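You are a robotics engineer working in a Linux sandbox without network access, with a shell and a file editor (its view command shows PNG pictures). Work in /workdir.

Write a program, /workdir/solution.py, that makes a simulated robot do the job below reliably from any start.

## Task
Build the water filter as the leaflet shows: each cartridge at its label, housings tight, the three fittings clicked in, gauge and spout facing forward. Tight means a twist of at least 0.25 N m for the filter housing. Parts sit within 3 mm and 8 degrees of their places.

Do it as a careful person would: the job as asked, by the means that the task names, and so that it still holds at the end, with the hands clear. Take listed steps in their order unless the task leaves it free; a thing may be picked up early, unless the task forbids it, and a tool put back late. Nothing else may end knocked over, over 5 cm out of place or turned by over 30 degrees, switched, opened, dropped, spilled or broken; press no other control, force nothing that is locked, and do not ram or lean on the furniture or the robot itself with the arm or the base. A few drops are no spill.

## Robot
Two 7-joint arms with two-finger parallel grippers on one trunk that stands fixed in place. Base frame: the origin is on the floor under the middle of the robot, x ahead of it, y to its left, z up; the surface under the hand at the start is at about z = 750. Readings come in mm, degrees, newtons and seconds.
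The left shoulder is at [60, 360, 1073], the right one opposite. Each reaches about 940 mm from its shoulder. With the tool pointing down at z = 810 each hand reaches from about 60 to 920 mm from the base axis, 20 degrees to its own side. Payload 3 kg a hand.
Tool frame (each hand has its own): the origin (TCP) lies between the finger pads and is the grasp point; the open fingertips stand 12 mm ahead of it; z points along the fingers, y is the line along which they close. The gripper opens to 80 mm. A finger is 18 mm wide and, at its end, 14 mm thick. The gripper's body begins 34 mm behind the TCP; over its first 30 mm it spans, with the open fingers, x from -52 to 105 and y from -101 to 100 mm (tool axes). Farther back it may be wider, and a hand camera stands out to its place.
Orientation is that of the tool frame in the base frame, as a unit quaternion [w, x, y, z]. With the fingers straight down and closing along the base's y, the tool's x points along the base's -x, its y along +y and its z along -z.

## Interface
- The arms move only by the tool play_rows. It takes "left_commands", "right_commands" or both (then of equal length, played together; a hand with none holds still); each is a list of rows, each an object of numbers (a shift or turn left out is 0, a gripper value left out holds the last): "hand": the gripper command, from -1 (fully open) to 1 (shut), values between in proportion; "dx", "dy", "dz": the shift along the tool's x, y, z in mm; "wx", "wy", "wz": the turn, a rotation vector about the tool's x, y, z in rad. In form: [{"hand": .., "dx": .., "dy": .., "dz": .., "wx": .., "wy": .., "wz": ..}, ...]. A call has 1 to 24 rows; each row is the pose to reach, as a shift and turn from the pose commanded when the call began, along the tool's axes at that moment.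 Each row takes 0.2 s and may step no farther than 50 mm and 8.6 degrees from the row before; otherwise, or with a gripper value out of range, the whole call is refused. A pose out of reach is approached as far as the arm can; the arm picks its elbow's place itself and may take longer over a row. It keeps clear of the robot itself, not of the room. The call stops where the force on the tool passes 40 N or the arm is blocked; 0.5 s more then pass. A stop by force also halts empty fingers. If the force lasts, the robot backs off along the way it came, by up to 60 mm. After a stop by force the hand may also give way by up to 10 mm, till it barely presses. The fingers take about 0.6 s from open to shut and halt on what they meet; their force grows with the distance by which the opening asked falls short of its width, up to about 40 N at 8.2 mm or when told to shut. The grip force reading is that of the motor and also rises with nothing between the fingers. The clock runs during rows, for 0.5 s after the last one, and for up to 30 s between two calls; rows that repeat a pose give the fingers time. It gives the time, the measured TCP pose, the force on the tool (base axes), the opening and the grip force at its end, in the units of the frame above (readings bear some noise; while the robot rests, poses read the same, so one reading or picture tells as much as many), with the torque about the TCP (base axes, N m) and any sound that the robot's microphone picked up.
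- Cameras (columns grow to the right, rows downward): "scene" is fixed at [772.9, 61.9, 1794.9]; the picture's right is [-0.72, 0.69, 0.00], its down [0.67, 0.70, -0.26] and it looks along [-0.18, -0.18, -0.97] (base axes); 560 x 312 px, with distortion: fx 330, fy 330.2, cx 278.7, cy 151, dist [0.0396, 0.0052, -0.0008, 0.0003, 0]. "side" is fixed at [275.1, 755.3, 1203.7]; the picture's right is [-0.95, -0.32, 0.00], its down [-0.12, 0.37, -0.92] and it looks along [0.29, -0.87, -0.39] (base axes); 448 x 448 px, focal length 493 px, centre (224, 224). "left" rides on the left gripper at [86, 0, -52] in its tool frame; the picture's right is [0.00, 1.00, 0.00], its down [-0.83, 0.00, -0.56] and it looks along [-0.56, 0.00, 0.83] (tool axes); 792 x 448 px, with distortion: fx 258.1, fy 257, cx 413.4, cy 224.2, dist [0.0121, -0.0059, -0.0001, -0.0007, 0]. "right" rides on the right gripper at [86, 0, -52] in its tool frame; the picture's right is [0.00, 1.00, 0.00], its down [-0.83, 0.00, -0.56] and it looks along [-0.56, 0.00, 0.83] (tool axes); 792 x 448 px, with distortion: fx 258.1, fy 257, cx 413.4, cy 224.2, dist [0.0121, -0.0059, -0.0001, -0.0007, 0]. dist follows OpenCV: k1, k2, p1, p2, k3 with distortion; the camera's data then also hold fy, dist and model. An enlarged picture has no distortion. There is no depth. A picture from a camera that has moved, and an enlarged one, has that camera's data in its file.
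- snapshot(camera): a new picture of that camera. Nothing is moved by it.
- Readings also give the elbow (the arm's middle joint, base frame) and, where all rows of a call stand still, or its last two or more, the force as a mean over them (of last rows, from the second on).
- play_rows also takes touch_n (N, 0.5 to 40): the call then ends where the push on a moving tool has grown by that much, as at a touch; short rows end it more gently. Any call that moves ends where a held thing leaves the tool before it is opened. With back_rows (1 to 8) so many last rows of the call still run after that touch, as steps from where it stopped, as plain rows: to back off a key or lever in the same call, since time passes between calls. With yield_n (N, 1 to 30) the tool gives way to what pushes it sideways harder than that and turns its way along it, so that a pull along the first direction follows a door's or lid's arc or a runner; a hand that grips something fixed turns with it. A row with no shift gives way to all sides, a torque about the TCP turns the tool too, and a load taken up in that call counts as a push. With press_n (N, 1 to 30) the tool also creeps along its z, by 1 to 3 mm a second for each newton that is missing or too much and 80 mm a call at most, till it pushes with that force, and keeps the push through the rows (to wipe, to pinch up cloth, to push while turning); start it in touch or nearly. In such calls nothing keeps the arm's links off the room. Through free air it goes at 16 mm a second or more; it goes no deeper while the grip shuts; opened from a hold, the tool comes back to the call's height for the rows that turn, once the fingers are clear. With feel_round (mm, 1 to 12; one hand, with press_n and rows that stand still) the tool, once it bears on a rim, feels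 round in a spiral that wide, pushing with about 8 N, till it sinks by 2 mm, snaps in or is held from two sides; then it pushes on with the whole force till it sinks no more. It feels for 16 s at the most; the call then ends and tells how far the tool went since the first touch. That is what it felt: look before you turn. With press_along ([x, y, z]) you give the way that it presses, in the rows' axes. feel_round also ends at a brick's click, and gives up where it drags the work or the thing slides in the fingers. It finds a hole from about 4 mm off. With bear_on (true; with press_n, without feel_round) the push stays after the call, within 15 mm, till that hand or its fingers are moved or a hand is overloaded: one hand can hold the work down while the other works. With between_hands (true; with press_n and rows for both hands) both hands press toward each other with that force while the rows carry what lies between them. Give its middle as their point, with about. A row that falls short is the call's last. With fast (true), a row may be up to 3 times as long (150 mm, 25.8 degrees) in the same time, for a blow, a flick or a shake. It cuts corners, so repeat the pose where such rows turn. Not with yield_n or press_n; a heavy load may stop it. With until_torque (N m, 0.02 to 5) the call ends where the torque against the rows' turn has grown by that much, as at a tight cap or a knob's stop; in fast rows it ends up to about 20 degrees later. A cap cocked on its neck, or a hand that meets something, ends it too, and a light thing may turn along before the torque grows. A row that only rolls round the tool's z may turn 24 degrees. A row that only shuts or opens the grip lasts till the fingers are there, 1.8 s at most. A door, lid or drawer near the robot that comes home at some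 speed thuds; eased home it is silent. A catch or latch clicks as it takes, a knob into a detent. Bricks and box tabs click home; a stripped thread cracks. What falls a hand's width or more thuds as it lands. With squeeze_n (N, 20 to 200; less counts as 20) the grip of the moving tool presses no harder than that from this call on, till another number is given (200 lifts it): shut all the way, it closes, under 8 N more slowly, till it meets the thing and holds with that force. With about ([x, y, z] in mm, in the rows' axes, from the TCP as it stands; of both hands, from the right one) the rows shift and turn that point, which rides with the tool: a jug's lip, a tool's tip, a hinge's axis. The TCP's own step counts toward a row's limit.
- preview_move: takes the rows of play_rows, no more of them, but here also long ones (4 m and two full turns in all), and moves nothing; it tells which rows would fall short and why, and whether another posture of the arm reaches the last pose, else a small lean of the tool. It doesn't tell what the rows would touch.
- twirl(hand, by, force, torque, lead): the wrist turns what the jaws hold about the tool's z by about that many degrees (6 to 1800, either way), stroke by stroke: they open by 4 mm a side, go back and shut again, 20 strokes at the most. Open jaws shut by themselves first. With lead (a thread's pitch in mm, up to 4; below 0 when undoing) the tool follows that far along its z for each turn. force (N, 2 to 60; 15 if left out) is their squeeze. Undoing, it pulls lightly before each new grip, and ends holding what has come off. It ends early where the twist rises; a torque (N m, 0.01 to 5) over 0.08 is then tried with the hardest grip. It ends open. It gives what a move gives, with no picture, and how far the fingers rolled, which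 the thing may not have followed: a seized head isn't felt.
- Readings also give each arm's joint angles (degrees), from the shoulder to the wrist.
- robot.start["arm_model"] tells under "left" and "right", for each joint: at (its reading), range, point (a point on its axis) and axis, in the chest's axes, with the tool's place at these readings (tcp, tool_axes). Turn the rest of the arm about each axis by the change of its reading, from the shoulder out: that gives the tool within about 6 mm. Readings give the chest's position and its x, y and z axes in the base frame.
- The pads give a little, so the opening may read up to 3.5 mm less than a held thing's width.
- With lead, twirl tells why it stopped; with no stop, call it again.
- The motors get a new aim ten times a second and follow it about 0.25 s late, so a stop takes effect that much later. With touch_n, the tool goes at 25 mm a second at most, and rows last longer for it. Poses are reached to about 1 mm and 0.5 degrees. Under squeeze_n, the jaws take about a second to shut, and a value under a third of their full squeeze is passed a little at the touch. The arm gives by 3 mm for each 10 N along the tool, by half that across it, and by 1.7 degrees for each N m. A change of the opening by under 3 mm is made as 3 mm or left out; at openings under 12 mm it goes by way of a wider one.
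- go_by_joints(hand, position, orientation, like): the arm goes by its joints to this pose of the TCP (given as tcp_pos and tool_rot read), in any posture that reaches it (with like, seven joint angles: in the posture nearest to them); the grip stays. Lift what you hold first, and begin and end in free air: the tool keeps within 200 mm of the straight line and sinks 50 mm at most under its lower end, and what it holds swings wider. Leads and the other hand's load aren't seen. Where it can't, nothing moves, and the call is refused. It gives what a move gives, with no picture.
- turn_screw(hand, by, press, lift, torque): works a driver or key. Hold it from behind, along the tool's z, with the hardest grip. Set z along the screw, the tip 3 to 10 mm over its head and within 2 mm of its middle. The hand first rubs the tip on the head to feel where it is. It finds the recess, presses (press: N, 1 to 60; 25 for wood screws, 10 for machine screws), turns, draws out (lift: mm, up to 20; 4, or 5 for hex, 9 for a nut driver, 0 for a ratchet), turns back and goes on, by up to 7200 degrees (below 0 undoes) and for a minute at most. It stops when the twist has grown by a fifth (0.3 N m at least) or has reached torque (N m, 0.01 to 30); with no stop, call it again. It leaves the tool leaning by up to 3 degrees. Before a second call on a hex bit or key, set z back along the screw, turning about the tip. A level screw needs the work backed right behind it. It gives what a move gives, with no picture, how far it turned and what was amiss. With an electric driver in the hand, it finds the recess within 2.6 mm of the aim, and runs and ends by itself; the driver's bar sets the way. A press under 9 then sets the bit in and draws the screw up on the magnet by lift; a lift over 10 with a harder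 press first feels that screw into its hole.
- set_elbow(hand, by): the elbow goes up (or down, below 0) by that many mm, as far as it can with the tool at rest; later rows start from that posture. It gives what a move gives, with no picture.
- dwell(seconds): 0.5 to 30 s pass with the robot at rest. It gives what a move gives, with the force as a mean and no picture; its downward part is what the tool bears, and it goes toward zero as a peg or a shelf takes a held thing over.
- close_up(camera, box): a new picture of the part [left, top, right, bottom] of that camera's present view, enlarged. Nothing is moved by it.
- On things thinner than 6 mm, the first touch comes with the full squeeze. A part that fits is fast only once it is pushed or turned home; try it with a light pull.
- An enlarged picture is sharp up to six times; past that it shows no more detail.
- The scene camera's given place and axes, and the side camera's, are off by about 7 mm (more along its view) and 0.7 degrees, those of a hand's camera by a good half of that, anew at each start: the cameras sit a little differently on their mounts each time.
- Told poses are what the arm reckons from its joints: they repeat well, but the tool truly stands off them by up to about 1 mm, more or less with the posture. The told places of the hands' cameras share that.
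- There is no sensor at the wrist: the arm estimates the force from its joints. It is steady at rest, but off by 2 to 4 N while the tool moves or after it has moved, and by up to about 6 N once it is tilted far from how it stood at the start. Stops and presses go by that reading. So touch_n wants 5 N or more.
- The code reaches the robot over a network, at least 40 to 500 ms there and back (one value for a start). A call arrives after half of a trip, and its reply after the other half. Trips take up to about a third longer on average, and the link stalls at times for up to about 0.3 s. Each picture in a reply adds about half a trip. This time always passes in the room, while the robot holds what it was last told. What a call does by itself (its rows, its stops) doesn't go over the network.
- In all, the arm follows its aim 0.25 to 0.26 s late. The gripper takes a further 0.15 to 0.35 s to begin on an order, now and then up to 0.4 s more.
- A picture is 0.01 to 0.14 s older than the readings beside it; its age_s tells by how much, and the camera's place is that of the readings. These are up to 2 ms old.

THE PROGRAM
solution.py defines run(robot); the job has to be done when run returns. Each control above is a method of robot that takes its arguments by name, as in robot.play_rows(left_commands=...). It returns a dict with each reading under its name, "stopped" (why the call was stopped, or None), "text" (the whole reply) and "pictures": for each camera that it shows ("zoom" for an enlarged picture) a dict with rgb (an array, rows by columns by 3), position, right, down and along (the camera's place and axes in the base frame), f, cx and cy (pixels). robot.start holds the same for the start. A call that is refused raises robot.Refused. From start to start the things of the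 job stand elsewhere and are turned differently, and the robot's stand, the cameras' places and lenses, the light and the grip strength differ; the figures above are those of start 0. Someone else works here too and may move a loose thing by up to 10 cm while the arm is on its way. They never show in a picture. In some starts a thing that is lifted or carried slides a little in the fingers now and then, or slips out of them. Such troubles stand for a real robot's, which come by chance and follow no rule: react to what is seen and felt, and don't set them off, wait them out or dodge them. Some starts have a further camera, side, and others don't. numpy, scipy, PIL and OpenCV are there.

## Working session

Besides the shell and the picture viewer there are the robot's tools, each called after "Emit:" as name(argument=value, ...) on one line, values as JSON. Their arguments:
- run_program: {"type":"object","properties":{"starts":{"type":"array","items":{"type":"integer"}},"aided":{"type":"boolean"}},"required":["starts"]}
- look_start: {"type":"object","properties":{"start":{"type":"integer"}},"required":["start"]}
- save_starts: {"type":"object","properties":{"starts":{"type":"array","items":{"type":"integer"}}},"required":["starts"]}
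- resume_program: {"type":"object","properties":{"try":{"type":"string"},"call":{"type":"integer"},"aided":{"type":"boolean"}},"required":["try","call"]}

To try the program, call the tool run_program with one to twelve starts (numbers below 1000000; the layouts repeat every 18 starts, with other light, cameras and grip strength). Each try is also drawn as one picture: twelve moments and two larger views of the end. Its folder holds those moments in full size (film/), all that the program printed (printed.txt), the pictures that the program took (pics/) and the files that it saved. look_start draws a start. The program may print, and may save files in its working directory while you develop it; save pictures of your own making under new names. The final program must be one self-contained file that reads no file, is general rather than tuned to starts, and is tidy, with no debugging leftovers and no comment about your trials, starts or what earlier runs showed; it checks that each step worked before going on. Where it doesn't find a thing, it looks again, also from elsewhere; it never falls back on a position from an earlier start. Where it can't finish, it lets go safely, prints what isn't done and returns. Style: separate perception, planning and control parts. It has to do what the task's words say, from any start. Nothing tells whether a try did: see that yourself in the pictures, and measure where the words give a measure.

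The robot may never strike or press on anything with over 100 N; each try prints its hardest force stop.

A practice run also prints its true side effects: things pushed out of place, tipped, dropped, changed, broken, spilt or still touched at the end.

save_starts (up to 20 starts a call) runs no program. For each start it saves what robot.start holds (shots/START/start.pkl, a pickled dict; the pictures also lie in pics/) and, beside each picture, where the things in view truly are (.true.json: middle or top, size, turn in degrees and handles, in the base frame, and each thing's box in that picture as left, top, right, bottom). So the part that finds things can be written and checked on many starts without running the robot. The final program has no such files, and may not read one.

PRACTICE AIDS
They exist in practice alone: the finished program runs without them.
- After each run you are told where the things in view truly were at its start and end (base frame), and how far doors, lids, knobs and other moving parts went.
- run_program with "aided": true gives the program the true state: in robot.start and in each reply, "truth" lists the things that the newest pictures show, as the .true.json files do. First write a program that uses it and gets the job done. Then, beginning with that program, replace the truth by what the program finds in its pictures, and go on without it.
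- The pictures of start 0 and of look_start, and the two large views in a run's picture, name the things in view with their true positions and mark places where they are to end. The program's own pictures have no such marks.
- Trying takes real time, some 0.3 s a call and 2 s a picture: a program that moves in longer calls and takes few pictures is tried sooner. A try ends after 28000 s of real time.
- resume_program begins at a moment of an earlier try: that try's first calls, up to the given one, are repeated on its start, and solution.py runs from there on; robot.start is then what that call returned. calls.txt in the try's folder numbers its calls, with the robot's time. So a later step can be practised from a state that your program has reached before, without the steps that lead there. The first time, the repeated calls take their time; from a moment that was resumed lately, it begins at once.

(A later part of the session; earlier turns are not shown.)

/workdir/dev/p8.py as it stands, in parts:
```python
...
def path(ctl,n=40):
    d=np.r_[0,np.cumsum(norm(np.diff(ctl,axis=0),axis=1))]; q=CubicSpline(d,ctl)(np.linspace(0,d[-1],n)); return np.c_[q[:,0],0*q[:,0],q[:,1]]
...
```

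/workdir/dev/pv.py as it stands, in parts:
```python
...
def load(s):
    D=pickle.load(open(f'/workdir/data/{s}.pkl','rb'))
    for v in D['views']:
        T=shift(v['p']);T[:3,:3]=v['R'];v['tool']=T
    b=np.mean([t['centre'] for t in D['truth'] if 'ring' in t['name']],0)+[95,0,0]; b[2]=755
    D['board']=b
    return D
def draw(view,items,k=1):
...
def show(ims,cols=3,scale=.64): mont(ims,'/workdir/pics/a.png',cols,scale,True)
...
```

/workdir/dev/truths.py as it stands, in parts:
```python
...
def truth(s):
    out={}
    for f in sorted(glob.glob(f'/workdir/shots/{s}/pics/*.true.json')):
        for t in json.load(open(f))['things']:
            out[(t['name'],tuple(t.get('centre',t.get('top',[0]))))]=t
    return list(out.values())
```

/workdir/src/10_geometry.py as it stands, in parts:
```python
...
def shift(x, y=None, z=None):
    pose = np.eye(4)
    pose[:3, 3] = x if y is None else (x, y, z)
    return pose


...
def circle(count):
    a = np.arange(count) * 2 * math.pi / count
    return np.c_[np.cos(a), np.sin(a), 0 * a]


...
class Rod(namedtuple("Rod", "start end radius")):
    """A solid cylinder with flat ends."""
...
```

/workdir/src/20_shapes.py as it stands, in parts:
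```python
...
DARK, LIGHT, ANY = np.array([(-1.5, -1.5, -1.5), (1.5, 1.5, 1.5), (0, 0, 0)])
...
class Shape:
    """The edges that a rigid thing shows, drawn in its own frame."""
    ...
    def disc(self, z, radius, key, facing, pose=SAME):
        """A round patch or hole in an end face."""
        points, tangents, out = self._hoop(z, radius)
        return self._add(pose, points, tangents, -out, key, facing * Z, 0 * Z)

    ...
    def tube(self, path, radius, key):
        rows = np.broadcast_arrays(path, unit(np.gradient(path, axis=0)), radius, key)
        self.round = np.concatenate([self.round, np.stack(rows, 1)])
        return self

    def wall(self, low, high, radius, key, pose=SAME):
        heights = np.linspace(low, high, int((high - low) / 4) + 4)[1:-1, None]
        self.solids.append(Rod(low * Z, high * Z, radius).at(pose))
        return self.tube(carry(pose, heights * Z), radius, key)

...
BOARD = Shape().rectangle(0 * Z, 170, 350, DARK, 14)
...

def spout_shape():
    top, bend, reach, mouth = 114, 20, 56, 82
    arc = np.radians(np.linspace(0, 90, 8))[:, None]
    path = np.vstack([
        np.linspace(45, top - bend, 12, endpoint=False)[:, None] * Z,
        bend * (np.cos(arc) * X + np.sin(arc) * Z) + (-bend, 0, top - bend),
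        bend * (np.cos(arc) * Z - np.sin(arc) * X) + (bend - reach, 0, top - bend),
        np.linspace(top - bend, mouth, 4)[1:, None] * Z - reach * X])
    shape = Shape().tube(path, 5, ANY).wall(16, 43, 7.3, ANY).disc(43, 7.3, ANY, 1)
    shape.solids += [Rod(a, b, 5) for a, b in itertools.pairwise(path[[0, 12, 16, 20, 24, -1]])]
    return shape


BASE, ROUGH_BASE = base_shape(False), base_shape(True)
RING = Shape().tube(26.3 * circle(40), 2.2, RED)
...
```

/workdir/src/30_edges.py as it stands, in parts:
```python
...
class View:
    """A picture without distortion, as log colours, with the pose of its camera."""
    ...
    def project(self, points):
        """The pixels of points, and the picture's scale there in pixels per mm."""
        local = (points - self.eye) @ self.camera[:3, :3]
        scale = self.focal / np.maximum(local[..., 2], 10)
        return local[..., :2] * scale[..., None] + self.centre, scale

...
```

```bash
cd /workdir && cat src/32_find.py
```

```text
def find_board(views):
    poses = [shift(700, 0, TABLE_HEIGHT + BOARD_THICKNESS) @ turn(Z, yaw) for yaw in range(-30, 31, 3)]
    rough = scan(BOARD, poses, patch(270, 9), views, 7, stride=2)[0].pose
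    pose = refine(BOARD, rough, views, leeway((20, 20, 1), (0.1, 0.1, 3)), 0 * Z, (6, 4, 3, 2)).pose
    return Match(pose, support(BOARD, pose, views, 5)[0])


def find_base(views, board):
    poses = [board @ shift(40, 0, BASE_HEIGHT) @ turn(Z, yaw) for yaw in range(-45, 46, 3)]
    rough = scan(ROUGH_BASE, poses, patch(140, 5), views, 4, stride=3)[0].pose
    pose = refine(ROUGH_BASE, rough, views, leeway((10, 10, 1), (0.1, 0.1, 3)), 0 * Z, (3, 2, 1.5)).pose
    return Match(pose, support(ROUGH_BASE, pose, views, 2.5)[0])


def read_labels(views, base):
    """The cartridge that each seat's label asks for."""
    tones = []
    for label in LABELS:
        spots = [view.project(carry(base, label + patch(3, 3)))[0] for view in views]
        tones.append(np.median([view.tone(spot[None], 1)[0].mean(0)
                                for view, spot in zip(views, spots) if view.shows(spot).all()], 0))
    green = max(range(3), key=lambda seat: tones[seat] @ GREEN)
    black = max({0, 1, 2} - {green}, key=lambda seat: tones[seat] @ DARK)
    return [MINERAL if seat == green else CARBON if seat == black else SEDIMENT for seat in range(3)]


@dataclass
class Bench:
    """Where the board and the base lie."""
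    board: np.ndarray
    base: np.ndarray

    def surface(self, point):
        """The height of the top that lies under a point."""
        x, y, _ = carry(inverse(self.base), point)
        if abs(x + 15) < 58 and abs(y) < 160:
            return self.base[2, 3]
        x, y, _ = carry(inverse(self.board), point)
        return self.board[2, 3] - (0 if abs(x) < 170 and abs(y) < 350 else BOARD_THICKNESS)

    def resting(self, kind, rest, point, yaw):
        """The pose of a part in this rest, with its middle over the point."""
        over = point - carry(turn(Z, yaw) @ rest, kind.middle)
        return shift(over[0], over[1], self.surface(point)) @ turn(Z, yaw) @ rest

    def levelled(self, kind, pose):
        """The resting pose that comes nearest to a pose."""
        options = []
        for rest in kind.rests:
            axis = 2 if abs(rest[2, 2]) < 0.5 else 0
            yaw = heading(pose[:3, axis]) - heading(rest[:3, axis])
            options.append(self.resting(kind, rest, carry(pose, kind.middle), yaw))
        return min(options, key=lambda other: apart(kind, pose, other))


def apart(kind, a, b):
    """How far two poses of a part differ, in mm."""
    marks = kind.middle + kind.size / 2 * np.array([Z, -Z] if kind.round else [Z, -Z, X])
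    return norm(carry(a, marks) - carry(b, marks), axis=1).max()


def colour_peaks(kind, views, board, height, count):
    """The places at this height that have the part's colour in the pictures, the best first."""
    xs, ys = np.arange(-190, 331, 4), np.arange(-440, 401, 4)
    points = carry(board, lattice(xs, ys, [height])).reshape(len(xs), len(ys), 3)
    total, weight = np.zeros((2, len(xs), len(ys)))
    for view in views:
        pixels, scale = view.project(points)
        shown = view.shows(pixels) * scale
        colour = (view.tone(pixels, 1.5) @ kind.key).astype(np.float32)
        if kind is RINGS:
            hoop = (np.abs(norm(patch(32, 4), axis=1) - 26) < 3).reshape(17, 17)
            colour = cv2.filter2D(colour, -1, hoop / hoop.sum())
        total += shown * np.tanh(0.6 * (colour - cv2.GaussianBlur(colour, (0, 0), 14)))
        weight += shown
    merit = cv2.GaussianBlur(total / (weight + 0.2), (0, 0), 3 if kind.size > 70 else 1)
    merit[np.ix_(xs > 190, ys < -20)] = 0  # the leaflet pictures the same parts
    peaks = []
    while len(peaks) < count and merit.max() > 0.08:
        best = points[np.unravel_index(merit.argmax(), merit.shape)]
        merit[norm(points - best, axis=-1) < 30] = 0
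        peaks.append(best)
    return peaks


def guesses(kind, rest, spot, bench, views, blockers):
    """The likeliest poses of a part in one rest with its coloured spot near this one."""
    step = 10 if kind.size > 70 else 15
    yaws = [0] if kind.round and rest[2, 2] > 0.5 else range(0, 180 if kind in CARTRIDGES else 360, step)
    poses = [bench.resting(kind, rest, spot + carry(turn(Z, yaw) @ rest, kind.middle)
                           - carry(turn(Z, yaw) @ rest, kind.spot), yaw) for yaw in yaws]
    offsets, gap = (patch(20, 4), 3.5) if kind.size > 70 else (patch(9, 3), 2.2)
    nearest = sorted(views, key=lambda view: norm(view.eye - spot))[:3]
    return scan(kind.shape, poses, offsets, nearest, gap, blockers, stride=2)[:2]


def lookalikes(kind, pose):
    """The pose, and the one that has nearly the same outline."""
    if kind is HOUSINGS and abs(pose[2, 2]) < 0.5:
        return [pose, around(carry(pose, kind.middle), turn(Z, 180)) @ pose]
    return [pose, pose @ turn(Z, 180)] if kind is GAUGE else [pose]


def overlap(a, b):
    """Whether two parts would fill the same room."""
    if not (a.solids and b.solids):
        return a.kind is b.kind and norm(a.middle - b.middle) < 30
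    cores = np.vstack([np.linspace(rod.start, rod.end, 7)[1:-1] for rod in a.solids])
    radii = np.repeat([rod.radius for rod in a.solids], 5)
    return any((rod.distance(cores) < np.minimum(0.5 * radii, 5)).any() for rod in b.solids)


def find_parts(kind, views, bench, known):
    """All likely parts of a kind that are not among the known ones, the best first."""
    blockers = [solid for part in known if part.kind is not HOUSINGS for solid in part.solids]
    rough = []
    for rest in kind.rests:
        height = carry(rest, kind.spot)[2]
        spots = colour_peaks(kind, views, bench.board, height, 3 * kind.count + 4)
        if kind is SPOUT and rest[2, 2] > 0.5:
            spots = [carry(bench.board, HOLDERS["spout"] + kind.spot)]
        for spot in spots:
            rough += guesses(kind, rest, spot, bench, views, blockers)
    starts = []
    for guess in sorted(rough, key=lambda match: -match.score):
        if len(starts) < 5 * kind.count + 3 and all(apart(kind, guess.pose, other) > 7 for other in starts):
            starts += lookalikes(kind, guess.pose)
    found = []
    for start in starts:
        close = sorted(views, key=lambda view: norm(view.eye - place(start)))[:3]
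        pose = refine(kind.shape, start, close, leeway((8, 8, 1), (1, 1, 10)), kind.middle,
                      (4, 3, 2, 1.5, 1), blockers).pose
        found.append(Part(kind, pose, support(kind.shape, pose, close, 1.5, blockers=blockers)[0]))
    parts = []
    for part in sorted(found, key=lambda part: -part.score):
        if not any(overlap(part, other) or overlap(other, part) for other in known + parts):
            parts.append(part)
    return parts


def look_closely(part, views, bench, blockers):
    """The pose of a part that lies within some mm of where it is believed to be."""
    kind, options = part.kind, []
    rested = bench.levelled(kind, part.pose)
    yaws = [0] if kind.round and part.upright else (-12, -6, 0, 6, 12)
    for pose in lookalikes(kind, rested):
        poses = [around(carry(pose, kind.middle), turn(Z, yaw)) @ pose for yaw in yaws]
        rough = scan(kind.shape, poses, patch(10, 2), views, 1.6, blockers)[0].pose
        options.append(refine(kind.shape, rough, views, leeway((5, 5, 0.15), (0.3, 0.3, 8)), kind.middle,
                              (1.5, 1, 0.7, 0.5), blockers))
    best = max(options, key=lambda match: match.score)
    for start in (best.pose, scan(kind.shape, [part.pose], patch(10, 2), views, 1.6, blockers)[0].pose):
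        askew = refine(kind.shape, start, views, leeway((5, 5, 1), 6), kind.middle,
                       (3, 2, 1.5, 1, 0.7, 0.5), blockers)
        if askew.score > best.score + 0.05:
            best = askew
    return Part(kind, *best)
```

```bash
cd /workdir && cat solution.py; for f in pv p1 p3 p5 p8 dry truths mont; do echo "#### $f"; cat dev/$f.py; done
```

```text
import time, math, pickle
import numpy as np, cv2
from scipy.spatial.transform import Rotation as Rot
def quat_R(q): return Rot.from_quat([q[1],q[2],q[3],q[0]]).as_matrix()
def rz(a): return Rot.from_euler('z',a,degrees=True).as_matrix()
def ry(a): return Rot.from_euler('y',a,degrees=True).as_matrix()
def rx(a): return Rot.from_euler('x',a,degrees=True).as_matrix()
DOWN=np.diag([-1.,1,-1])
A=np.array
SKIP=('t:','left_','right_','chest','left j','right j')
def extra(rep): return [l for l in rep['text'].split('\n') if not l.startswith(SKIP)]
class H:
    def __init__(s,robot,side):
        s.r=robot; s.side=side; s.take(robot.start)
    def take(s,rep,tag=None):
        s.rep=rep; s.p=np.array(rep[s.side+'_tcp_pos']); s.R=quat_R(rep[s.side+'_tool_rot'])
        if tag: print(tag,s.side[0],'t',rep['t'],s.p,'F',rep[s.side+'_ft_force'],'M',rep[s.side+'_ft_torque'],'w',rep[s.side+'_grip_width'],'g',rep[s.side+'_grasp_force'],[e.replace('the force on the tool changed by as much as was asked','TOUCH').split('; the commanded')[0] for e in extra(rep)] or '')
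        return rep
    def rows(s,rows,tag=None,**kw): return s.take(s.r.play_rows(**{s.side+'_commands':rows},**kw),tag)
    def go(s,p,R=None,hand=None,step=45,tag=None,**kw):
        R=s.R if R is None else R
        while True:
            d=s.R.T@(np.array(p,float)-s.p); w=Rot.from_matrix(s.R.T@R).as_rotvec()
            n=max(1,math.ceil(np.linalg.norm(d)/step),math.ceil(np.degrees(np.linalg.norm(w))/8))
            rows=[]
            for i in range(1,min(n,24)+1):
                f=i/n; row=dict(zip(('dx','dy','dz','wx','wy','wz'),map(float,np.r_[d*f,w*f])))
                if hand is not None: row['hand']=hand
                rows.append(row)
            rep=s.rows(rows,tag,**kw)
            if rep['stopped'] and not tag: print('STOP',rep['stopped'],s.p)
            if n<=24 or rep['stopped']: return rep
    def fine(s,p,R=None,**kw):
        R=s.R if R is None else R
        s.go(p,R,**kw); s.go(p,R)
    def grip(s,w,tag='grip',**kw): return s.rows([{'hand':float(np.clip(1-w/40,-1,1))}],tag,**kw)
    def aim(s,target,dist,yaw,pitch):
        R=rz(yaw)@ry(-pitch)@ry(34.1)@DOWN
        along=R@np.array([-.561,0,.828]); c=np.array(target)-dist*along
        return s.go(c-R@np.array([86,0,-52]),R)
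    def zoom(h,target,half):
        c=h.p+h.R@np.array([86,0,-52]); d=h.R.T@(np.array(target)-c)
        z=d@[-.561,0,.828]; u=413.4+258*d[1]/z; v=224.2+257*(d@[-.828,0,-.561])/z
        w=max(66,258*half/z)
        return h.r.close_up(camera=h.side,box=[int(max(0,u-w)),int(max(0,v-w*.565)),int(min(792,u+w)),int(min(448,v+w*.565))])
def tr(rep,name):
    return [(t['centre'],t['yaw'],t['tilt']) for t in rep['truth'] if name in t['name']]
def run(robot):
    T={}
    def see(rep):
        for t in rep.get('truth',[]):
            if 'centre' in t and not any(u['name']==t['name'] and math.dist(u['centre'],t['centre'])<15 for u in T.values()): T[len(T)]=t
    see(robot.start)
    L=H(robot,'left');Rr=H(robot,'right'); D=[]
    def things(n): return [t for t in T.values() if n in t['name']]
    def pic(h,tag,target=None,half=None):
        rep=robot.snapshot(camera=h.side) if target is None else h.zoom(target,half)
        see(rep)
        p=rep['pictures'][h.side if target is None else 'zoom']
        D.append(dict(side=h.side,tag=tag,p=h.p,R=h.R,pic=p,target=target,q=h.rep[h.side+'_joint angles']))
    b=np.mean([t['centre'] for t in things('ring')],0)+[95,0,0]; b[2]=0
    seat=b+[66,0,783]
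    S={'left':A([60,360,1073.]),'right':A([60,-360,1073.])}
    def radial(h,p): d=A(p)-S[h.side]; return math.degrees(math.atan2(d[1],d[0])),math.hypot(d[0],d[1])
    rng=np.random.default_rng(int(b[0]+b[1]+1000))
    def hover(h,t,yaw=None,back=85,lean=None,half=55):
        c=A(t['centre'],float); a,r=radial(h,c)
        ln=(0 if r<770 else 25) if lean is None else lean
        yaw=a+rng.uniform(-35,35) if yaw is None or ln else yaw
        R=rz(yaw)@ry(-ln)@DOWN
        top=c+[0,0,max(t['foot_top_z'][1]-c[2]-15,0)]
        p=top-R[:,2]*back; p[2]=max(p[2],870 if ln==0 else 900)
        h.go([h.p[0],h.p[1],max(h.p[2],930)]); h.go([p[0],p[1],max(p[2],930)],R); h.go(p,R)
        pic(h,t['name'],c,half)
    def calib(h):
        sg=1 if h.side=='left' else -1
        p=b+[-20,sg*60,950]; a,_=radial(h,p)
        for yaw in(-80,0,80):
            h.go(p,rz(yaw+a*.5)@DOWN); pic(h,'roll',seat+[-15,sg*20,0],190)
        for yaw,ln,off in((-sg*35,22,[-130,sg*120,170]),(sg*10,-15,[-30,-sg*20,190])):
            q=seat+off; q[0]=min(q[0],690)
            h.go(q,rz(yaw)@ry(-ln)@DOWN); pic(h,'tilt',seat+[-15,0,0],190)
    Rr.go([430,-400,1080],DOWN)
    for off in([-90,0,1010],[-90,260,1010],[50,230,1010]):
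        L.go(b+off,DOWN); pic(L,'survey')
    calib(L)
    for t in things('ring')[:1]+things('cartridge')+things('end cap')[:2]+things('connector')+things('gauge'):
        if t['centre'][1]>b[1]-60: hover(L,t,half=70 if 'cartr' in t['name'] else 50)
    hover(L,dict(name='holder',centre=b+[-125,255,765],foot_top_z=[755,770]))
    L.go([L.p[0],L.p[1],1000]); L.go([430,330,1080],DOWN)
    for off in([-90,-260,1010],[50,-240,1010]):
        Rr.go(b+off,DOWN); pic(Rr,'survey')
    calib(Rr)
    for t in things('housing')+things('spout')+things('ring')[:1]:
        hover(Rr,t,half=50 if 'ring' in t['name'] else 100)
    Rr.go([Rr.p[0],Rr.p[1],1000])
    pickle.dump(dict(views=D,truth=list(T.values()),start=robot.start['pictures'],start_tool={s:(robot.start[s+'_tcp_pos'],robot.start[s+'_tool_rot']) for s in S}),open('data.pkl','wb'))
    print(len(D),Rr.rep['t'])
#### pv
import sys,glob,pickle,time,types,os
import numpy as np,cv2
sys.path.insert(0,'/workdir/dev')
from mont import mont
np.set_printoptions(precision=2,suppress=True,linewidth=200)
exec(''.join(open(f).read() for f in sorted(glob.glob('/workdir/src/*.py'))))
STARTS=[18,20,21,22,23,25,28,33]
def load(s):
    D=pickle.load(open(f'/workdir/data/{s}.pkl','rb'))
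    for v in D['views']:
        T=shift(v['p']);T[:3,:3]=v['R'];v['tool']=T
    b=np.mean([t['centre'] for t in D['truth'] if 'ring' in t['name']],0)+[95,0,0]; b[2]=755
    D['board']=b
    return D
def draw(view,items,k=1):
    im=np.clip((np.exp(view.tones[0])-.12)*95,0,255).astype(np.uint8)
    if k!=1: im=cv2.resize(im,None,fx=k,fy=k,interpolation=cv2.INTER_CUBIC)
    for shape,pose in items:
        if pose is None: continue
        e=shape.edges(pose,view.eye,view.blockers)
        for u in (view.project(e.points)[0]+.5)*k-.5:
            if np.all(abs(u)<5000): cv2.circle(im,(int(u[0]*16),int(u[1]*16)),20,(255,255,0),-1,cv2.LINE_AA,4)
    return im
def show(ims,cols=3,scale=.64): mont(ims,'/workdir/pics/a.png',cols,scale,True)
def truth_of(D,kind):
    return [t for t in D['truth'] if {'cap':'end cap'}.get(kind.name,kind.name) in t['name']]
def cmp(D,part,off=0):
    t=min(truth_of(D,part.kind),key=lambda t:norm(part.middle-t['centre']))
    return t,part.middle-off-t['centre']
#### p1
from pv import *
out={};ims=[]
for s in STARTS:
    D=load(s)
    for side in('left','right'):
        t=time.time()
        roll=[View(v['pic'],v['tool']) for v in D['views'] if v['side']==side and v['tag']=='roll']
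        tilt=[[View(v['pic'],v['tool'])] for v in D['views'] if v['side']==side and v['tag']=='tilt']
        true=shift(D['board']+[66,0,26])
        E,m=calibrate([roll]+tilt,shift(3,-2,0)@true)
        out[s,side]=(E,m.pose)
        d=untwist(m.pose@inverse(true),place(true)); e=untwist(E,np.array([86,0,-52.]))
        print(s,side,'base',d[:3],np.degrees(d[3:]),'cam',e[:3],np.degrees(e[3:]),round(m.score,2),round(time.time()-t,1))
        if s in(23,) :
            for v in roll[:2]+tilt[0]: v.remount(E); ims.append(draw(v,[(BASE,m.pose)]))
pickle.dump(out,open('cal.pkl','wb')); show(ims)
#### p3
from pv import *
cal=pickle.load(open('cal.pkl','rb')); ims=[]; out={}
for s in STARTS:
    D=load(s); t=time.time()
    sv=[]
    for side in('left','right'):
        p,q=D['start_tool'][side]; T=shift(p); T[:3,:3]=Rotation.from_quat([*q[1:],q[0]]).as_matrix()
        sv.append(View(D['start'][side],T))
    b=find_board(sv); B=find_base(sv,b.pose)
    print(s,'board',place(b.pose)-D['board'],round(heading(b.pose[:3,0]),1),round(b.score,2),'base',place(B.pose)-D['board']-[66,0,26],round(heading(B.pose[:3,0]),1),round(B.score,2),round(time.time()-t,1))
    views=[View(v['pic'],v['tool'],cal[s,v['side']][0]) for v in D['views'] if v['tag']=='survey']
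    bench=Bench(shift(D['board']),cal[s,'left'][1]); known=[]; t=time.time()
    for k in KINDS[:-1]:
        ps=find_parts(k,views,bench,known); known+=ps[:k.count]
        print('  ',k.name[:4],*[f"{p.score:.2f}/{norm(cmp(D,p)[1]):.0f}mm/{angle_between(p.pose[:3,2],Z)-cmp(D,p)[0]['tilt']:.0f}" for p in ps[:k.count]],'|',*[f'{p.score:.2f}' for p in ps[k.count:k.count+1]],end=';')
    print(' t',round(time.time()-t,1),[k.name[0] for k in read_labels(views,bench.base)])
    out[s]=[(p.kind.name,p.pose) for p in known]
pickle.dump(out,open('survey.pkl','wb'))
#### p5
from pv import *
cal=pickle.load(open('cal.pkl','rb')); S=pickle.load(open('survey.pkl','rb')); K={k.name:k for k in KINDS}; res={}; ims={}; out=[]
for s in STARTS:
    D=load(s); known=[Part(K[n],p) for n,p in S[s]]
    for v in D['views']:
        k=[k for k in KINDS if {'cap':'end cap'}.get(k.name,k.name) in v['tag']]
        if not k: continue
        k=k[0]; E,B=cal[s,v['side']]; V=View(v['pic'],v['tool'],E); bench=Bench(shift(D['board']),B)
        p=min([p for p in known if p.kind is k]+[Part(k,SAME)],key=lambda p:norm(p.middle-v['target']))
        if k is SPOUT: p=Part(k,shift(D['board']+HOLDERS['spout']+[1,1,1]))
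        bl=[r for q in known if q.kind not in(HOUSINGS,SPOUT) and norm(q.middle-p.middle)>1 for r in q.solids]
        q=look_closely(p,[V],bench,bl); t,e=cmp(D,q,place(B)-D['board']-[66,0,26])
        tilt=angle_between(q.pose[:3,2],Z)
        ax=''
        if t['tilt']>45 and k.round: ax=f" ax{wrapped(heading(q.pose[:3,2])-t['yaw']):.0f}"
        res.setdefault(k.name,[]).append(f"{s}:{q.score:.2f}({e[0]:.1f},{e[1]:.1f},{e[2]:.1f}) {tilt-t['tilt']:.0f}°{ax}")
        ims.setdefault(k.name,[]).append((q.score,draw(V,[(k.shape,q.pose)]))); out.append((s,k.name,v,q.pose))
for k,r in res.items(): print(k,*r,sep=' | ')
pickle.dump(out,open('close.pkl','wb'))
show([im for k in sys.argv[1:] for _,im in sorted(ims[k],key=lambda a:a[0])[:4]],4,.48)
#### p8
from p6 import *
import json
from scipy.interpolate import CubicSpline
from meas import V as OldV
he=pickle.load(open('he2.pkl','rb'))['right']
sets=[]
vs=[]
for n in(64,70,76,82):
    f=f'/workdir/runs/004_start2/pics/{n:03d}_zoom.png'; o=OldV(f).corr(he)
    vs.append(View(dict(rgb=o.rgb,f=o.f,cx=o.cx+.5,cy=o.cy+.5,position=o.C,right=o.R[:,0],down=o.R[:,1],along=o.R[:,2]),SAME))
sets.append([vs,shift(621,-270,757)])
for s,n,v,p in C:
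    if n=='spout': sets.append([[View(v['pic'],v['tool'],cal[s,v['side']][0])],shift(p[0,3],p[1,3],756)@turn(Z,heading(p[:3,0]))])
ctl=np.array([(0,45),(0,60),(0,75),(0,88),(-2,100),(-9,109),(-20,113),(-32,114),(-44,112),(-53,105),(-56,94),(-56,82)],float)
def path(ctl,n=40):
    d=np.r_[0,np.cumsum(norm(np.diff(ctl,axis=0),axis=1))]; q=CubicSpline(d,ctl)(np.linspace(0,d[-1],n)); return np.c_[q[:,0],0*q[:,0],q[:,1]]
def build(x):
    c=ctl.copy(); t=unit(np.gradient(ctl,axis=0)); c[2:]+=x[:10,None]*(t[:,::-1]*[1,-1])[2:]
    P=path(c); sh=Shape().tube(P,x[10],ANY).wall(17,x[12],x[11],ANY).disc(x[12],x[11],ANY,1)
    sh.solids+=[Rod(a,b,x[10]) for a,b in itertools.pairwise(P[::3])]
    return sh,c
x=np.r_[np.zeros(10),5.3,7.5,43.7]
def total(x,gap):
    sh,_=build(x); return sum(support(sh,p,vs,gap)[0]*len(vs)**1.5 for vs,p in sets)
for gap in(1.2,.9,.7,.5,.4,.4,.3):
    sh,_=build(x)
    for st in sets: st[1]=refine(sh,st[1],st[0],leeway((3,3,.2 if len(st[0])==1 else .7),(1,1,3)),14*Z,(gap,gap*.7),anchor=shift(*st[1][:2,3],756.3)@turn(Z,heading(st[1][:3,0]))).pose
    for i in range(len(x)):
        ds=np.array([-2,-1,-.4,0,.4,1,2])*gap*((.3 if gap<.6 else 0) if i in(10,11) else 0 if i in(0,) else 1); x[i]+=ds[np.argmax([total(x+np.eye(len(x))[i]*d,gap) for d in ds])]
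    print(gap,round(total(x,gap)/16,3),x[10:])
sh,c=build(x); print(c.round(1).tolist()); print([(round(p[2,3],1),untwist(p,Z)[3:]*57.3) for _,p in sets])
show([draw(v,[(sh,p)])[:,150:650] for vs,p in sets for v in vs][:8],4,.76)
#### dry
import sys,pickle,numpy as np,runpy,os
sys.path.insert(0,'/workdir/dev')
from truths import truth
from scipy.spatial.transform import Rotation as Rot
class Dry:
    class Refused(Exception): pass
    def __init__(s,n):
        s.start=pickle.load(open(f'/workdir/shots/{n}/start.pkl','rb')); s.start['truth']=truth(n); s.st=dict(s.start); s.n=0
    def play_rows(s,**k):
        for side in('left','right'):
            if side+'_commands' in k:
                r=k[side+'_commands'][-1]; q=s.st[side+'_tool_rot']; R=Rot.from_quat([*q[1:],q[0]])
                s.st[side+'_tcp_pos']=list(np.array(s.st[side+'_tcp_pos'])+R.apply([r.get(a,0) for a in('dx','dy','dz')]))
                q=(R*Rot.from_rotvec([r.get(a,0) for a in('wx','wy','wz')])).as_quat(); s.st[side+'_tool_rot']=[q[3],*q[:3]]
        return dict(s.st,text='')
    def snapshot(s,camera): return dict(pictures={camera:s.start['pictures'][camera]},text='',stopped=None)
    def close_up(s,camera,box): return dict(pictures={'zoom':s.start['pictures'][camera]},text='',stopped=None)
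os.chdir('/tmp'); runpy.run_path('/workdir/solution.py')['run'](Dry(int(sys.argv[1])))
#### truths
import json,glob
def truth(s):
    out={}
    for f in sorted(glob.glob(f'/workdir/shots/{s}/pics/*.true.json')):
        for t in json.load(open(f))['things']:
            out[(t['name'],tuple(t.get('centre',t.get('top',[0]))))]=t
    return list(out.values())
#### mont
import sys
from PIL import Image, ImageDraw
def mont(files,out,cols=3,scale=.66,rot=True):
    ims=[]
    for f in files:
        im=Image.open(f).convert('RGB') if isinstance(f,str) else Image.fromarray(f)
        if rot: im=im.rotate(180)
        im=im.resize((int(im.width*scale),int(im.height*scale)),Image.LANCZOS)
        if isinstance(f,str): ImageDraw.Draw(im).text((2,2),f.split('/')[-1],fill=(255,255,0))
        ims.append(im)
    w=max(i.width for i in ims);h=max(i.height for i in ims)
    W=Image.new('RGB',(w*cols,h*((len(ims)+cols-1)//cols)))
    for i,im in enumerate(ims): W.paste(im,((i%cols)*w,(i//cols)*h))
    W.save(out)
if __name__=='__main__':
    mont(sys.argv[4:],'/workdir/pics/a.png',int(sys.argv[1]),float(sys.argv[2]),bool(int(sys.argv[3])))
```

View /workdir/start0/pics/000_scene.png

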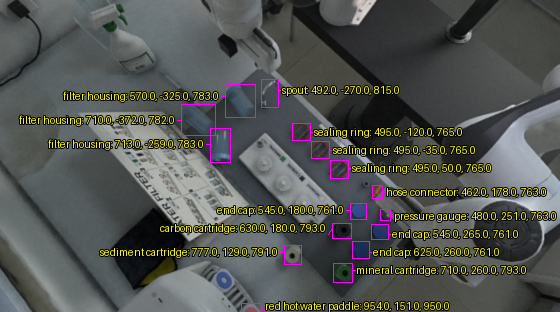

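```bash
cd /workdir && python - <<'E'
import sys; sys.path.insert(0,'dev')
from truths import truth
for s in range(18):
    t=truth(s)
    print(s, len(t))
    if s==0:
        for x in (t.values() if isinstance(t,dict) else t): print('  ',x)
E
```

```text
0 16
   {'name': 'sealing ring', 'centre': [495.0, 50.0, 765.0], 'size': [56.0, 56.0, 4.0], 'yaw': -90.0, 'tilt': 0, 'foot_top_z': [763.0, 767.0], 'box': [216, 283, 249, 302]}
   {'name': 'sediment cartridge', 'centre': [777.0, 129.0, 791.0], 'size': [39.0, 39.0, 76.0], 'yaw': -172.0, 'tilt': 9, 'foot_top_z': [750.0, 832.0], 'box': [47, 251, 82, 300]}
   {'name': 'end cap', 'centre': [625.0, 260.0, 761.0], 'size': [46.0, 46.0, 12.0], 'yaw': -90.0, 'tilt': 0, 'foot_top_z': [755.0, 767.0], 'box': [86, 339, 120, 365]}
   {'name': 'sealing ring', 'centre': [495.0, -35.0, 765.0], 'size': [56.0, 56.0, 4.0], 'yaw': -90.0, 'tilt': 0, 'foot_top_z': [763.0, 767.0], 'box': [231, 262, 261, 278]}
   {'name': 'carbon cartridge', 'centre': [630.0, 180.0, 793.0], 'size': [39.0, 39.0, 76.0], 'yaw': -90.0, 'tilt': 0, 'foot_top_z': [755.0, 831.0], 'box': [110, 276, 140, 331]}
   {'name': 'end cap', 'centre': [545.0, 265.0, 761.0], 'size': [46.0, 46.0, 12.0], 'yaw': -90.0, 'tilt': 0, 'foot_top_z': [755.0, 767.0], 'box': [135, 352, 168, 380]}
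   {'name': 'sealing ring', 'centre': [495.0, -120.0, 765.0], 'size': [56.0, 56.0, 4.0], 'yaw': -90.0, 'tilt': 0, 'foot_top_z': [763.0, 767.0], 'box': [244, 245, 272, 258]}
   {'name': 'mineral cartridge', 'centre': [710.0, 260.0, 793.0], 'size': [39.0, 39.0, 76.0], 'yaw': -90.0, 'tilt': 0, 'foot_top_z': [755.0, 831.0], 'box': [32, 293, 68, 352]}
   {'name': 'end cap', 'centre': [545.0, 180.0, 761.0], 'size': [46.0, 46.0, 12.0], 'yaw': -90.0, 'tilt': 0, 'foot_top_z': [755.0, 767.0], 'box': [161, 320, 191, 343]}
   {'name': 'filter housing', 'centre': [713.0, -259.0, 783.0], 'size': [56.0, 56.0, 95.0], 'yaw': -133.0, 'tilt': 90, 'foot_top_z': [755.0, 811.0], 'box': [162, 194, 207, 223]}
   {'name': 'filter housing', 'centre': [710.0, -372.0, 782.0], 'size': [56.0, 56.0, 95.0], 'yaw': -90.0, 'tilt': 89, 'foot_top_z': [754.0, 810.0], 'box': [188, 177, 218, 209]}
   {'name': 'filter housing', 'centre': [570.0, -325.0, 783.0], 'size': [56.0, 56.0, 95.0], 'yaw': 81.0, 'tilt': 90, 'foot_top_z': [755.0, 811.0], 'box': [232, 188, 268, 222]}
   {'name': 'hose connector', 'centre': [462.0, 178.0, 763.0], 'size': [17.0, 17.0, 46.0], 'yaw': -89.0, 'tilt': 92, 'foot_top_z': [752.0, 774.0], 'box': [212, 333, 243, 345]}
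   {'name': 'pressure gauge', 'centre': [480.0, 251.0, 763.0], 'size': [38.0, 17.0, 62.0], 'yaw': 67.0, 'tilt': 91, 'foot_top_z': [754.0, 772.0], 'box': [179, 351, 217, 380]}
   {'name': 'spout', 'centre': [492.0, -270.0, 815.0], 'size': [17.0, 70.0, 120.0], 'yaw': -90.0, 'tilt': 1, 'foot_top_z': [755.0, 876.0], 'box': [260, 179, 293, 222]}
   {'name': 'red hot water paddle', 'centre': [954.0, 151.0, 950.0], 'handles': [[937.0, 151.0, 948.0]], 'moves': 'turns', 'axis': [-0.04, -1.0, 0.0], 'pivot': [984.0, 149.0, 958.0], 'now': -0.0, 'shut_open': [0.0, 20.0]}
1 16
2 16
3 16
4 16
5 16
6 16
7 16
8 16
9 16
10 16
11 16
12 16
13 16
14 16
15 16
16 16
17 16
```

```bash
cd /workdir && python - <<'E'
import sys,numpy as np; sys.path.insert(0,'dev')
from truths import truth
for s in range(18):
    t=truth(s)
    b=np.mean([x['centre'] for x in t if 'ring' in x['name']],0)+[95,0,0]
    def f(n):
        return ' '.join(f"({x['centre'][0]-b[0]:.0f},{x['centre'][1]-b[1]:.0f}"+(f" L{x['yaw']:.0f}" if x['tilt']>45 else f" t{x['tilt']}" if x['tilt']>3 else '')+')' for x in t if n in x['name'])
    print(s,f'B({b[0]:.0f},{b[1]:.0f}) H',f('housing'),'| K',f('cartridge'),'| cap',f('end cap'),'| C',f('connector'),'| G',f('gauge'))
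E
```

```text
0 B(590,-35) H (123,-224 L-133) (120,-337 L-90) (-20,-290 L81) | K (187,164 t9) (40,215) (120,295) | cap (35,295) (-45,300) (-45,215) | C (-128,213 L-89) | G (-110,286 L67)
1 B(590,-85) H (110,-215) (110,-300) (30,-257) | K (250,179) (40,215) (136,306) | cap (50,292) (-60,286) (-45,215) | C (-148,194 L-84) | G (-135,277 L-96)
2 B(690,-35) H (110,-215) (104,-321 L-169) (-9,-275 L-145) | K (181,161 t13) (40,215) (120,295) | cap (35,295) (-45,300) (-45,215) | C (-136,297 L-34) | G (-125,255)
3 B(590,65) H (110,-215) (140,-297 L-87) (-6,-255 L21) | K (160,156) (40,215) (120,295) | cap (42,305) (-30,289) (-46,155) | C (-22,227 L11) | G (-125,255)
4 B(740,15) H (110,-215) (114,-286 L-27) (30,-257) | K (182,201 t12) (40,215) (120,295) | cap (35,295) (-45,300) (-45,215) | C (-127,202 L82) | G (-106,307 L78)
5 B(690,-35) H (127,-223 L-65) (110,-300) (12,-281 L41) | K (150,179) (40,215) (120,295) | cap (35,295) (-45,300) (-81,169) | C (-93,238 L-80) | G (-132,290 L-102)
6 B(740,65) H (110,-215) (110,-300) (30,-257) | K (146,173) (40,215) (120,295) | cap (51,288) (-45,300) (-45,215) | C (-113,150 L-94) | G (-125,255)
7 B(590,15) H (110,-215) (110,-300) (10,-284 L-47) | K (269,182) (23,198) (120,295) | cap (51,268) (-45,300) (-55,229) | C (-96,139 L-106) | G (-161,275 L14)
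8 B(690,65) H (110,-215) (110,-300) (-12,-271 L113) | K (184,198 t11) (26,226) (120,295) | cap (54,297) (-45,300) (-45,215) | C (-63,138 L-9) | G (-98,246 L-25)
9 B(640,15) H (110,-215) (110,-300) (30,-257) | K (182,233 t12) (40,215) (120,295) | cap (-74,204) (-45,300) (-151,186) | C (-92,-163 L34) | G (-160,251 L28)
10 B(690,-35) H (110,-215) (110,-300) (23,-273 L-133) | K (182,149 t12) (30,233) (136,298) | cap (69,299) (-51,281) (-154,218) | C (-146,25 L-49) | G (-131,292 L-141)
11 B(590,15) H (110,-215) (137,-334 L-1) (-31,-292 L-91) | K (186,179 t10) (40,215) (120,295) | cap (35,295) (-43,284) (-45,215) | C (-49,155 L101) | G (-125,255)
12 B(690,65) H (110,-215) (110,-300) (19,-278 L145) | K (215,221) (52,229) (120,295) | cap (42,305) (-45,300) (-45,215) | C (-28,156 L-48) | G (-125,255)
13 B(590,65) H (110,-215) (125,-283 L-179) (30,-257) | K (180,210 t14) (8,209) (137,303) | cap (14,297) (-45,300) (-62,231) | C (-154,154 L-45) | G (-125,255)
14 B(590,15) H (110,-215) (141,-296 L-118) (30,-257) | K (287,127) (40,215) (120,295) | cap (35,295) (-45,300) (-45,215) | C (-87,142 L51) | G (-118,286 L54)
15 B(590,-35) H (133,-231 L-163) (109,-331 L180) (30,-257) | K (189,265 t9) (40,215) (102,299) | cap (35,295) (-45,300) (-116,223) | C (-147,-123 L30) | G (-125,299 L16)
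16 B(590,115) H (110,-215) (137,-334 L-89) (30,-257) | K (164,124) (40,215) (120,295) | cap (57,305) (-61,291) (-60,184) | C (-152,167 L85) | G (-134,308 L160)
17 B(590,65) H (110,-215) (110,-300) (30,-257) | K (264,114) (40,215) (120,295) | cap (35,278) (-45,300) (-45,215) | C (-96,306 L62) | G (-143,240 L1)
```

```bash
cd /workdir && python - <<'E'
import pickle,pprint
S=pickle.load(open('shots/0/start.pkl','rb'))
print(S.keys())
pprint.pprint(S['arm_model'],width=200,compact=True)
E
ls runs
```

```text
dict_keys(['stopped', 'text', 't', 'left_tcp_pos', 'left_tool_rot', 'left_ft_force', 'left_ft_torque', 'left_grip_width', 'left_grasp_force', 'left_joint angles', 'left_elbow', 'right_tcp_pos', 'right_tool_rot', 'right_ft_force', 'right_ft_torque', 'right_grip_width', 'right_grasp_force', 'right_joint angles', 'right_elbow', 'chest position', 'chest axes', 'pictures', 'arm_model'])
{'left': {'at': [5.89, -4.16, 6.77, 118.88, 0.49, 65.35, 12.37],
          'axis': [[0.0, 0.0, -1.0], [0.1027, 0.9947, 0.0], [0.0722, -0.0075, -0.9974], [0.2189, 0.9757, 0.0086], [-0.887, 0.1953, 0.4185], [0.2153, 0.9765, 0.0007], [0.0013, -0.001, 1.0]],
          'point': [[60.0, 360.0, 0.0], [60.0, 360.0, 0.0], [37.2, 362.4, 315.2], [117.4, 344.3, 321.1], [491.6, 261.1, 235.3], [491.6, 261.1, 235.3], [577.4, 242.3, 128.2]],
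          'range': [[-164.0, 164.0], [-99.0, 99.0], [-164.0, 164.0], [6.0, 174.0], [-164.0, 164.0], [-33.0, 179.0], [-209.0, 119.0]],
          'slides': [False, False, False, False, False, False, False],
          'tcp': [577.3, 242.4, 28.2],
          'tool_axes': [[-1.0, 0.0011, 0.0013], [0.0011, 1.0, 0.001], [-0.0013, 0.001, -1.0]]},
 'right': {'at': [3.85, -11.66, 4.71, 126.25, 1.05, 65.38, 8.02],
           'axis': [[0.0, 0.0, 1.0], [-0.0672, 0.9977, 0.0], [-0.2016, -0.0136, 0.9794], [-0.1472, 0.989, -0.0166], [0.9002, 0.127, -0.4166], [-0.1397, 0.9902, 0.0001], [-0.0001, 0.0001, -1.0]],
           'point': [[60.0, -360.0, 0.0], [60.0, -360.0, 0.0], [-3.7, -364.3, 309.5], [76.2, -352.1, 326.1], [455.7, -297.0, 241.1], [455.7, -297.0, 241.1], [542.8, -284.7, 134.1]],
           'range': [[-164.0, 164.0], [-99.0, 99.0], [-164.0, 164.0], [6.0, 174.0], [-164.0, 164.0], [-33.0, 179.0], [-209.0, 119.0]],
           'slides': [False, False, False, False, False, False, False],
           'tcp': [542.8, -284.7, 34.1],
           'tool_axes': [[-1.0, -0.0001, 0.0001], [-0.0001, 1.0, 0.0001], [-0.0001, 0.0001, -1.0]]}}
002_start0
003_start0
004_start2
005_start1
006_start1
007_start3
008_start1
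009_start1
010_start1
011_start1
012_start13
012_start3
015_start22
016_start18
016_start20
016_start21
016_start23
016_start25
016_start28
016_start33
```

```bash
cd /workdir && python - <<'E'
import re
p='src/20_shapes.py'; s=open(p).read()
a=s.index('def spout_shape'); b=s.index('BASE, ROUGH_BASE')
s=s[:a]+'''def spout_shape():
    bends = np.array([(0, 45), (0, 60), (0, 75), (-1, 88), (-3.9, 99.2), (-10.2, 107.3), (-20.1, 112.7),
                      (-32, 114), (-44.4, 112.5), (-54, 105.5), (-57.3, 94), (-57.5, 82)])
    path = np.insert(CubicSpline(range(12), bends)(np.linspace(0, 11, 34)), 1, 0, axis=1)
    shape = Shape().tube(path, 5, ANY).wall(17, 43.5, 7.55, ANY).disc(43.5, 7.55, ANY, 1)
    shape.solids += [Rod(a, b, 5) for a, b in itertools.pairwise(path[::3])] + [Rod(0 * Z, 17 * Z, 7)]
    return shape


'''+s[b:]
open(p,'w').write(s)
p='src/10_geometry.py'; s=open(p).read()
s=s.replace("from scipy.spatial","from scipy.interpolate import CubicSpline\nfrom scipy.spatial")
open(p,'w').write(s)
E
cd dev && cat > q1.py <<'E'
from pv import *
from truths import truth
import json
for s in range(18):
    S=pickle.load(open(f'/workdir/shots/{s}/start.pkl','rb'))
    t=truth(s); b=np.mean([x['centre'] for x in t if 'ring' in x['name']],0)+[95,0,0]
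    print(s,S['chest position'],[(x['name'][:8],np.array(x.get('centre',x.get('top')))-[b[0],b[1],0]) for x in t if not any(k in x['name'] for k in('ring','cartr','cap','housing','conn','gauge','spout'))],end=' ; ')
cal=pickle.load(open('cal.pkl','rb')); ims=[]
def poly(im,V,pts,c=(255,0,255)):
    P=np.vstack([np.linspace(a,b,20) for a,b in zip(pts,np.roll(pts,1,0))])
    for u in V.project(P)[0]:
        if np.all(abs(u)<3000): cv2.circle(im,(int(u[0]),int(u[1])),1,c,-1)
for s in (18,22,33):
    D=load(s); b=D['board']
    for v in [v for v in D['views'] if v['tag']=='survey'][2::2]:
        V=View(v['pic'],v['tool'],cal[s,v['side']][0]); im=draw(V,[(BOARD,shift(b))])
        poly(im,V,b+np.array([(184,-450,-5),(184,-30,-5),(376,-30,260),(376,-450,260)]))
        poly(im,V,b+np.array([(320,0,-5),(320,450,-5),(320,450,300),(320,0,300)]),(0,255,0))
        ims.append(im)
show(ims,2,.9)
E
python q1.py
```

```text
0 [0.1, -0.0, 1072.9] [('red hot ', array([364., 186., 950.]))] ; 1 [-0.0, 0.1, 1072.9] [('filter b', array([ 51.,   0., 783.]))] ; 2 [0.0, -0.2, 1073.0] [('filter k', array([  0.,   0., 759.]))] ; 3 [0.0, 0.2, 1073.1] [('leaflet', array([ 280., -240.,  883.]))] ; 4 [0.0, 0.1, 1073.0] [('filter k', array([  0.,   0., 759.]))] ; 5 [-0.1, -0.1, 1072.9] [('filter k', array([  0.,   0., 759.]))] ; 6 [0.1, -0.1, 1073.0] [('old toot', array([  90., -475.,  758.]))] ; 7 [0.1, -0.0, 1072.8] [('old toot', array([  90., -475.,  758.]))] ; 8 [-0.1, -0.1, 1072.9] [('spray bo', array([  90., -623.,  975.]))] ; 9 [-0.0, 0.0, 1072.8] [('filter b', array([ 52.,   0., 783.]))] ; 10 [0.1, -0.1, 1073.2] [('old toot', array([  90., -475.,  758.]))] ; 11 [0.0, -0.0, 1072.9] [('filter k', array([  0.,   0., 759.]))] ; 12 [-0.1, 0.1, 1073.0] [('filter k', array([  0.,   0., 759.]))] ;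 13 [-0.1, -0.1, 1073.1] [('filter b', array([ 51.,   0., 783.]))] ; 14 [0.1, 0.0, 1072.9] [('spray bo', array([  90., -623.,  975.]))] ; 15 [0.2, 0.1, 1073.1] [('red hot ', array([364., 186., 950.]))] ; 16 [0.1, 0.2, 1073.1] [('leaflet', array([ 280., -240.,  883.]))] ; 17 [0.2, -0.0, 1073.0] [('leaflet', array([ 280., -240.,  883.]))] ; 
```

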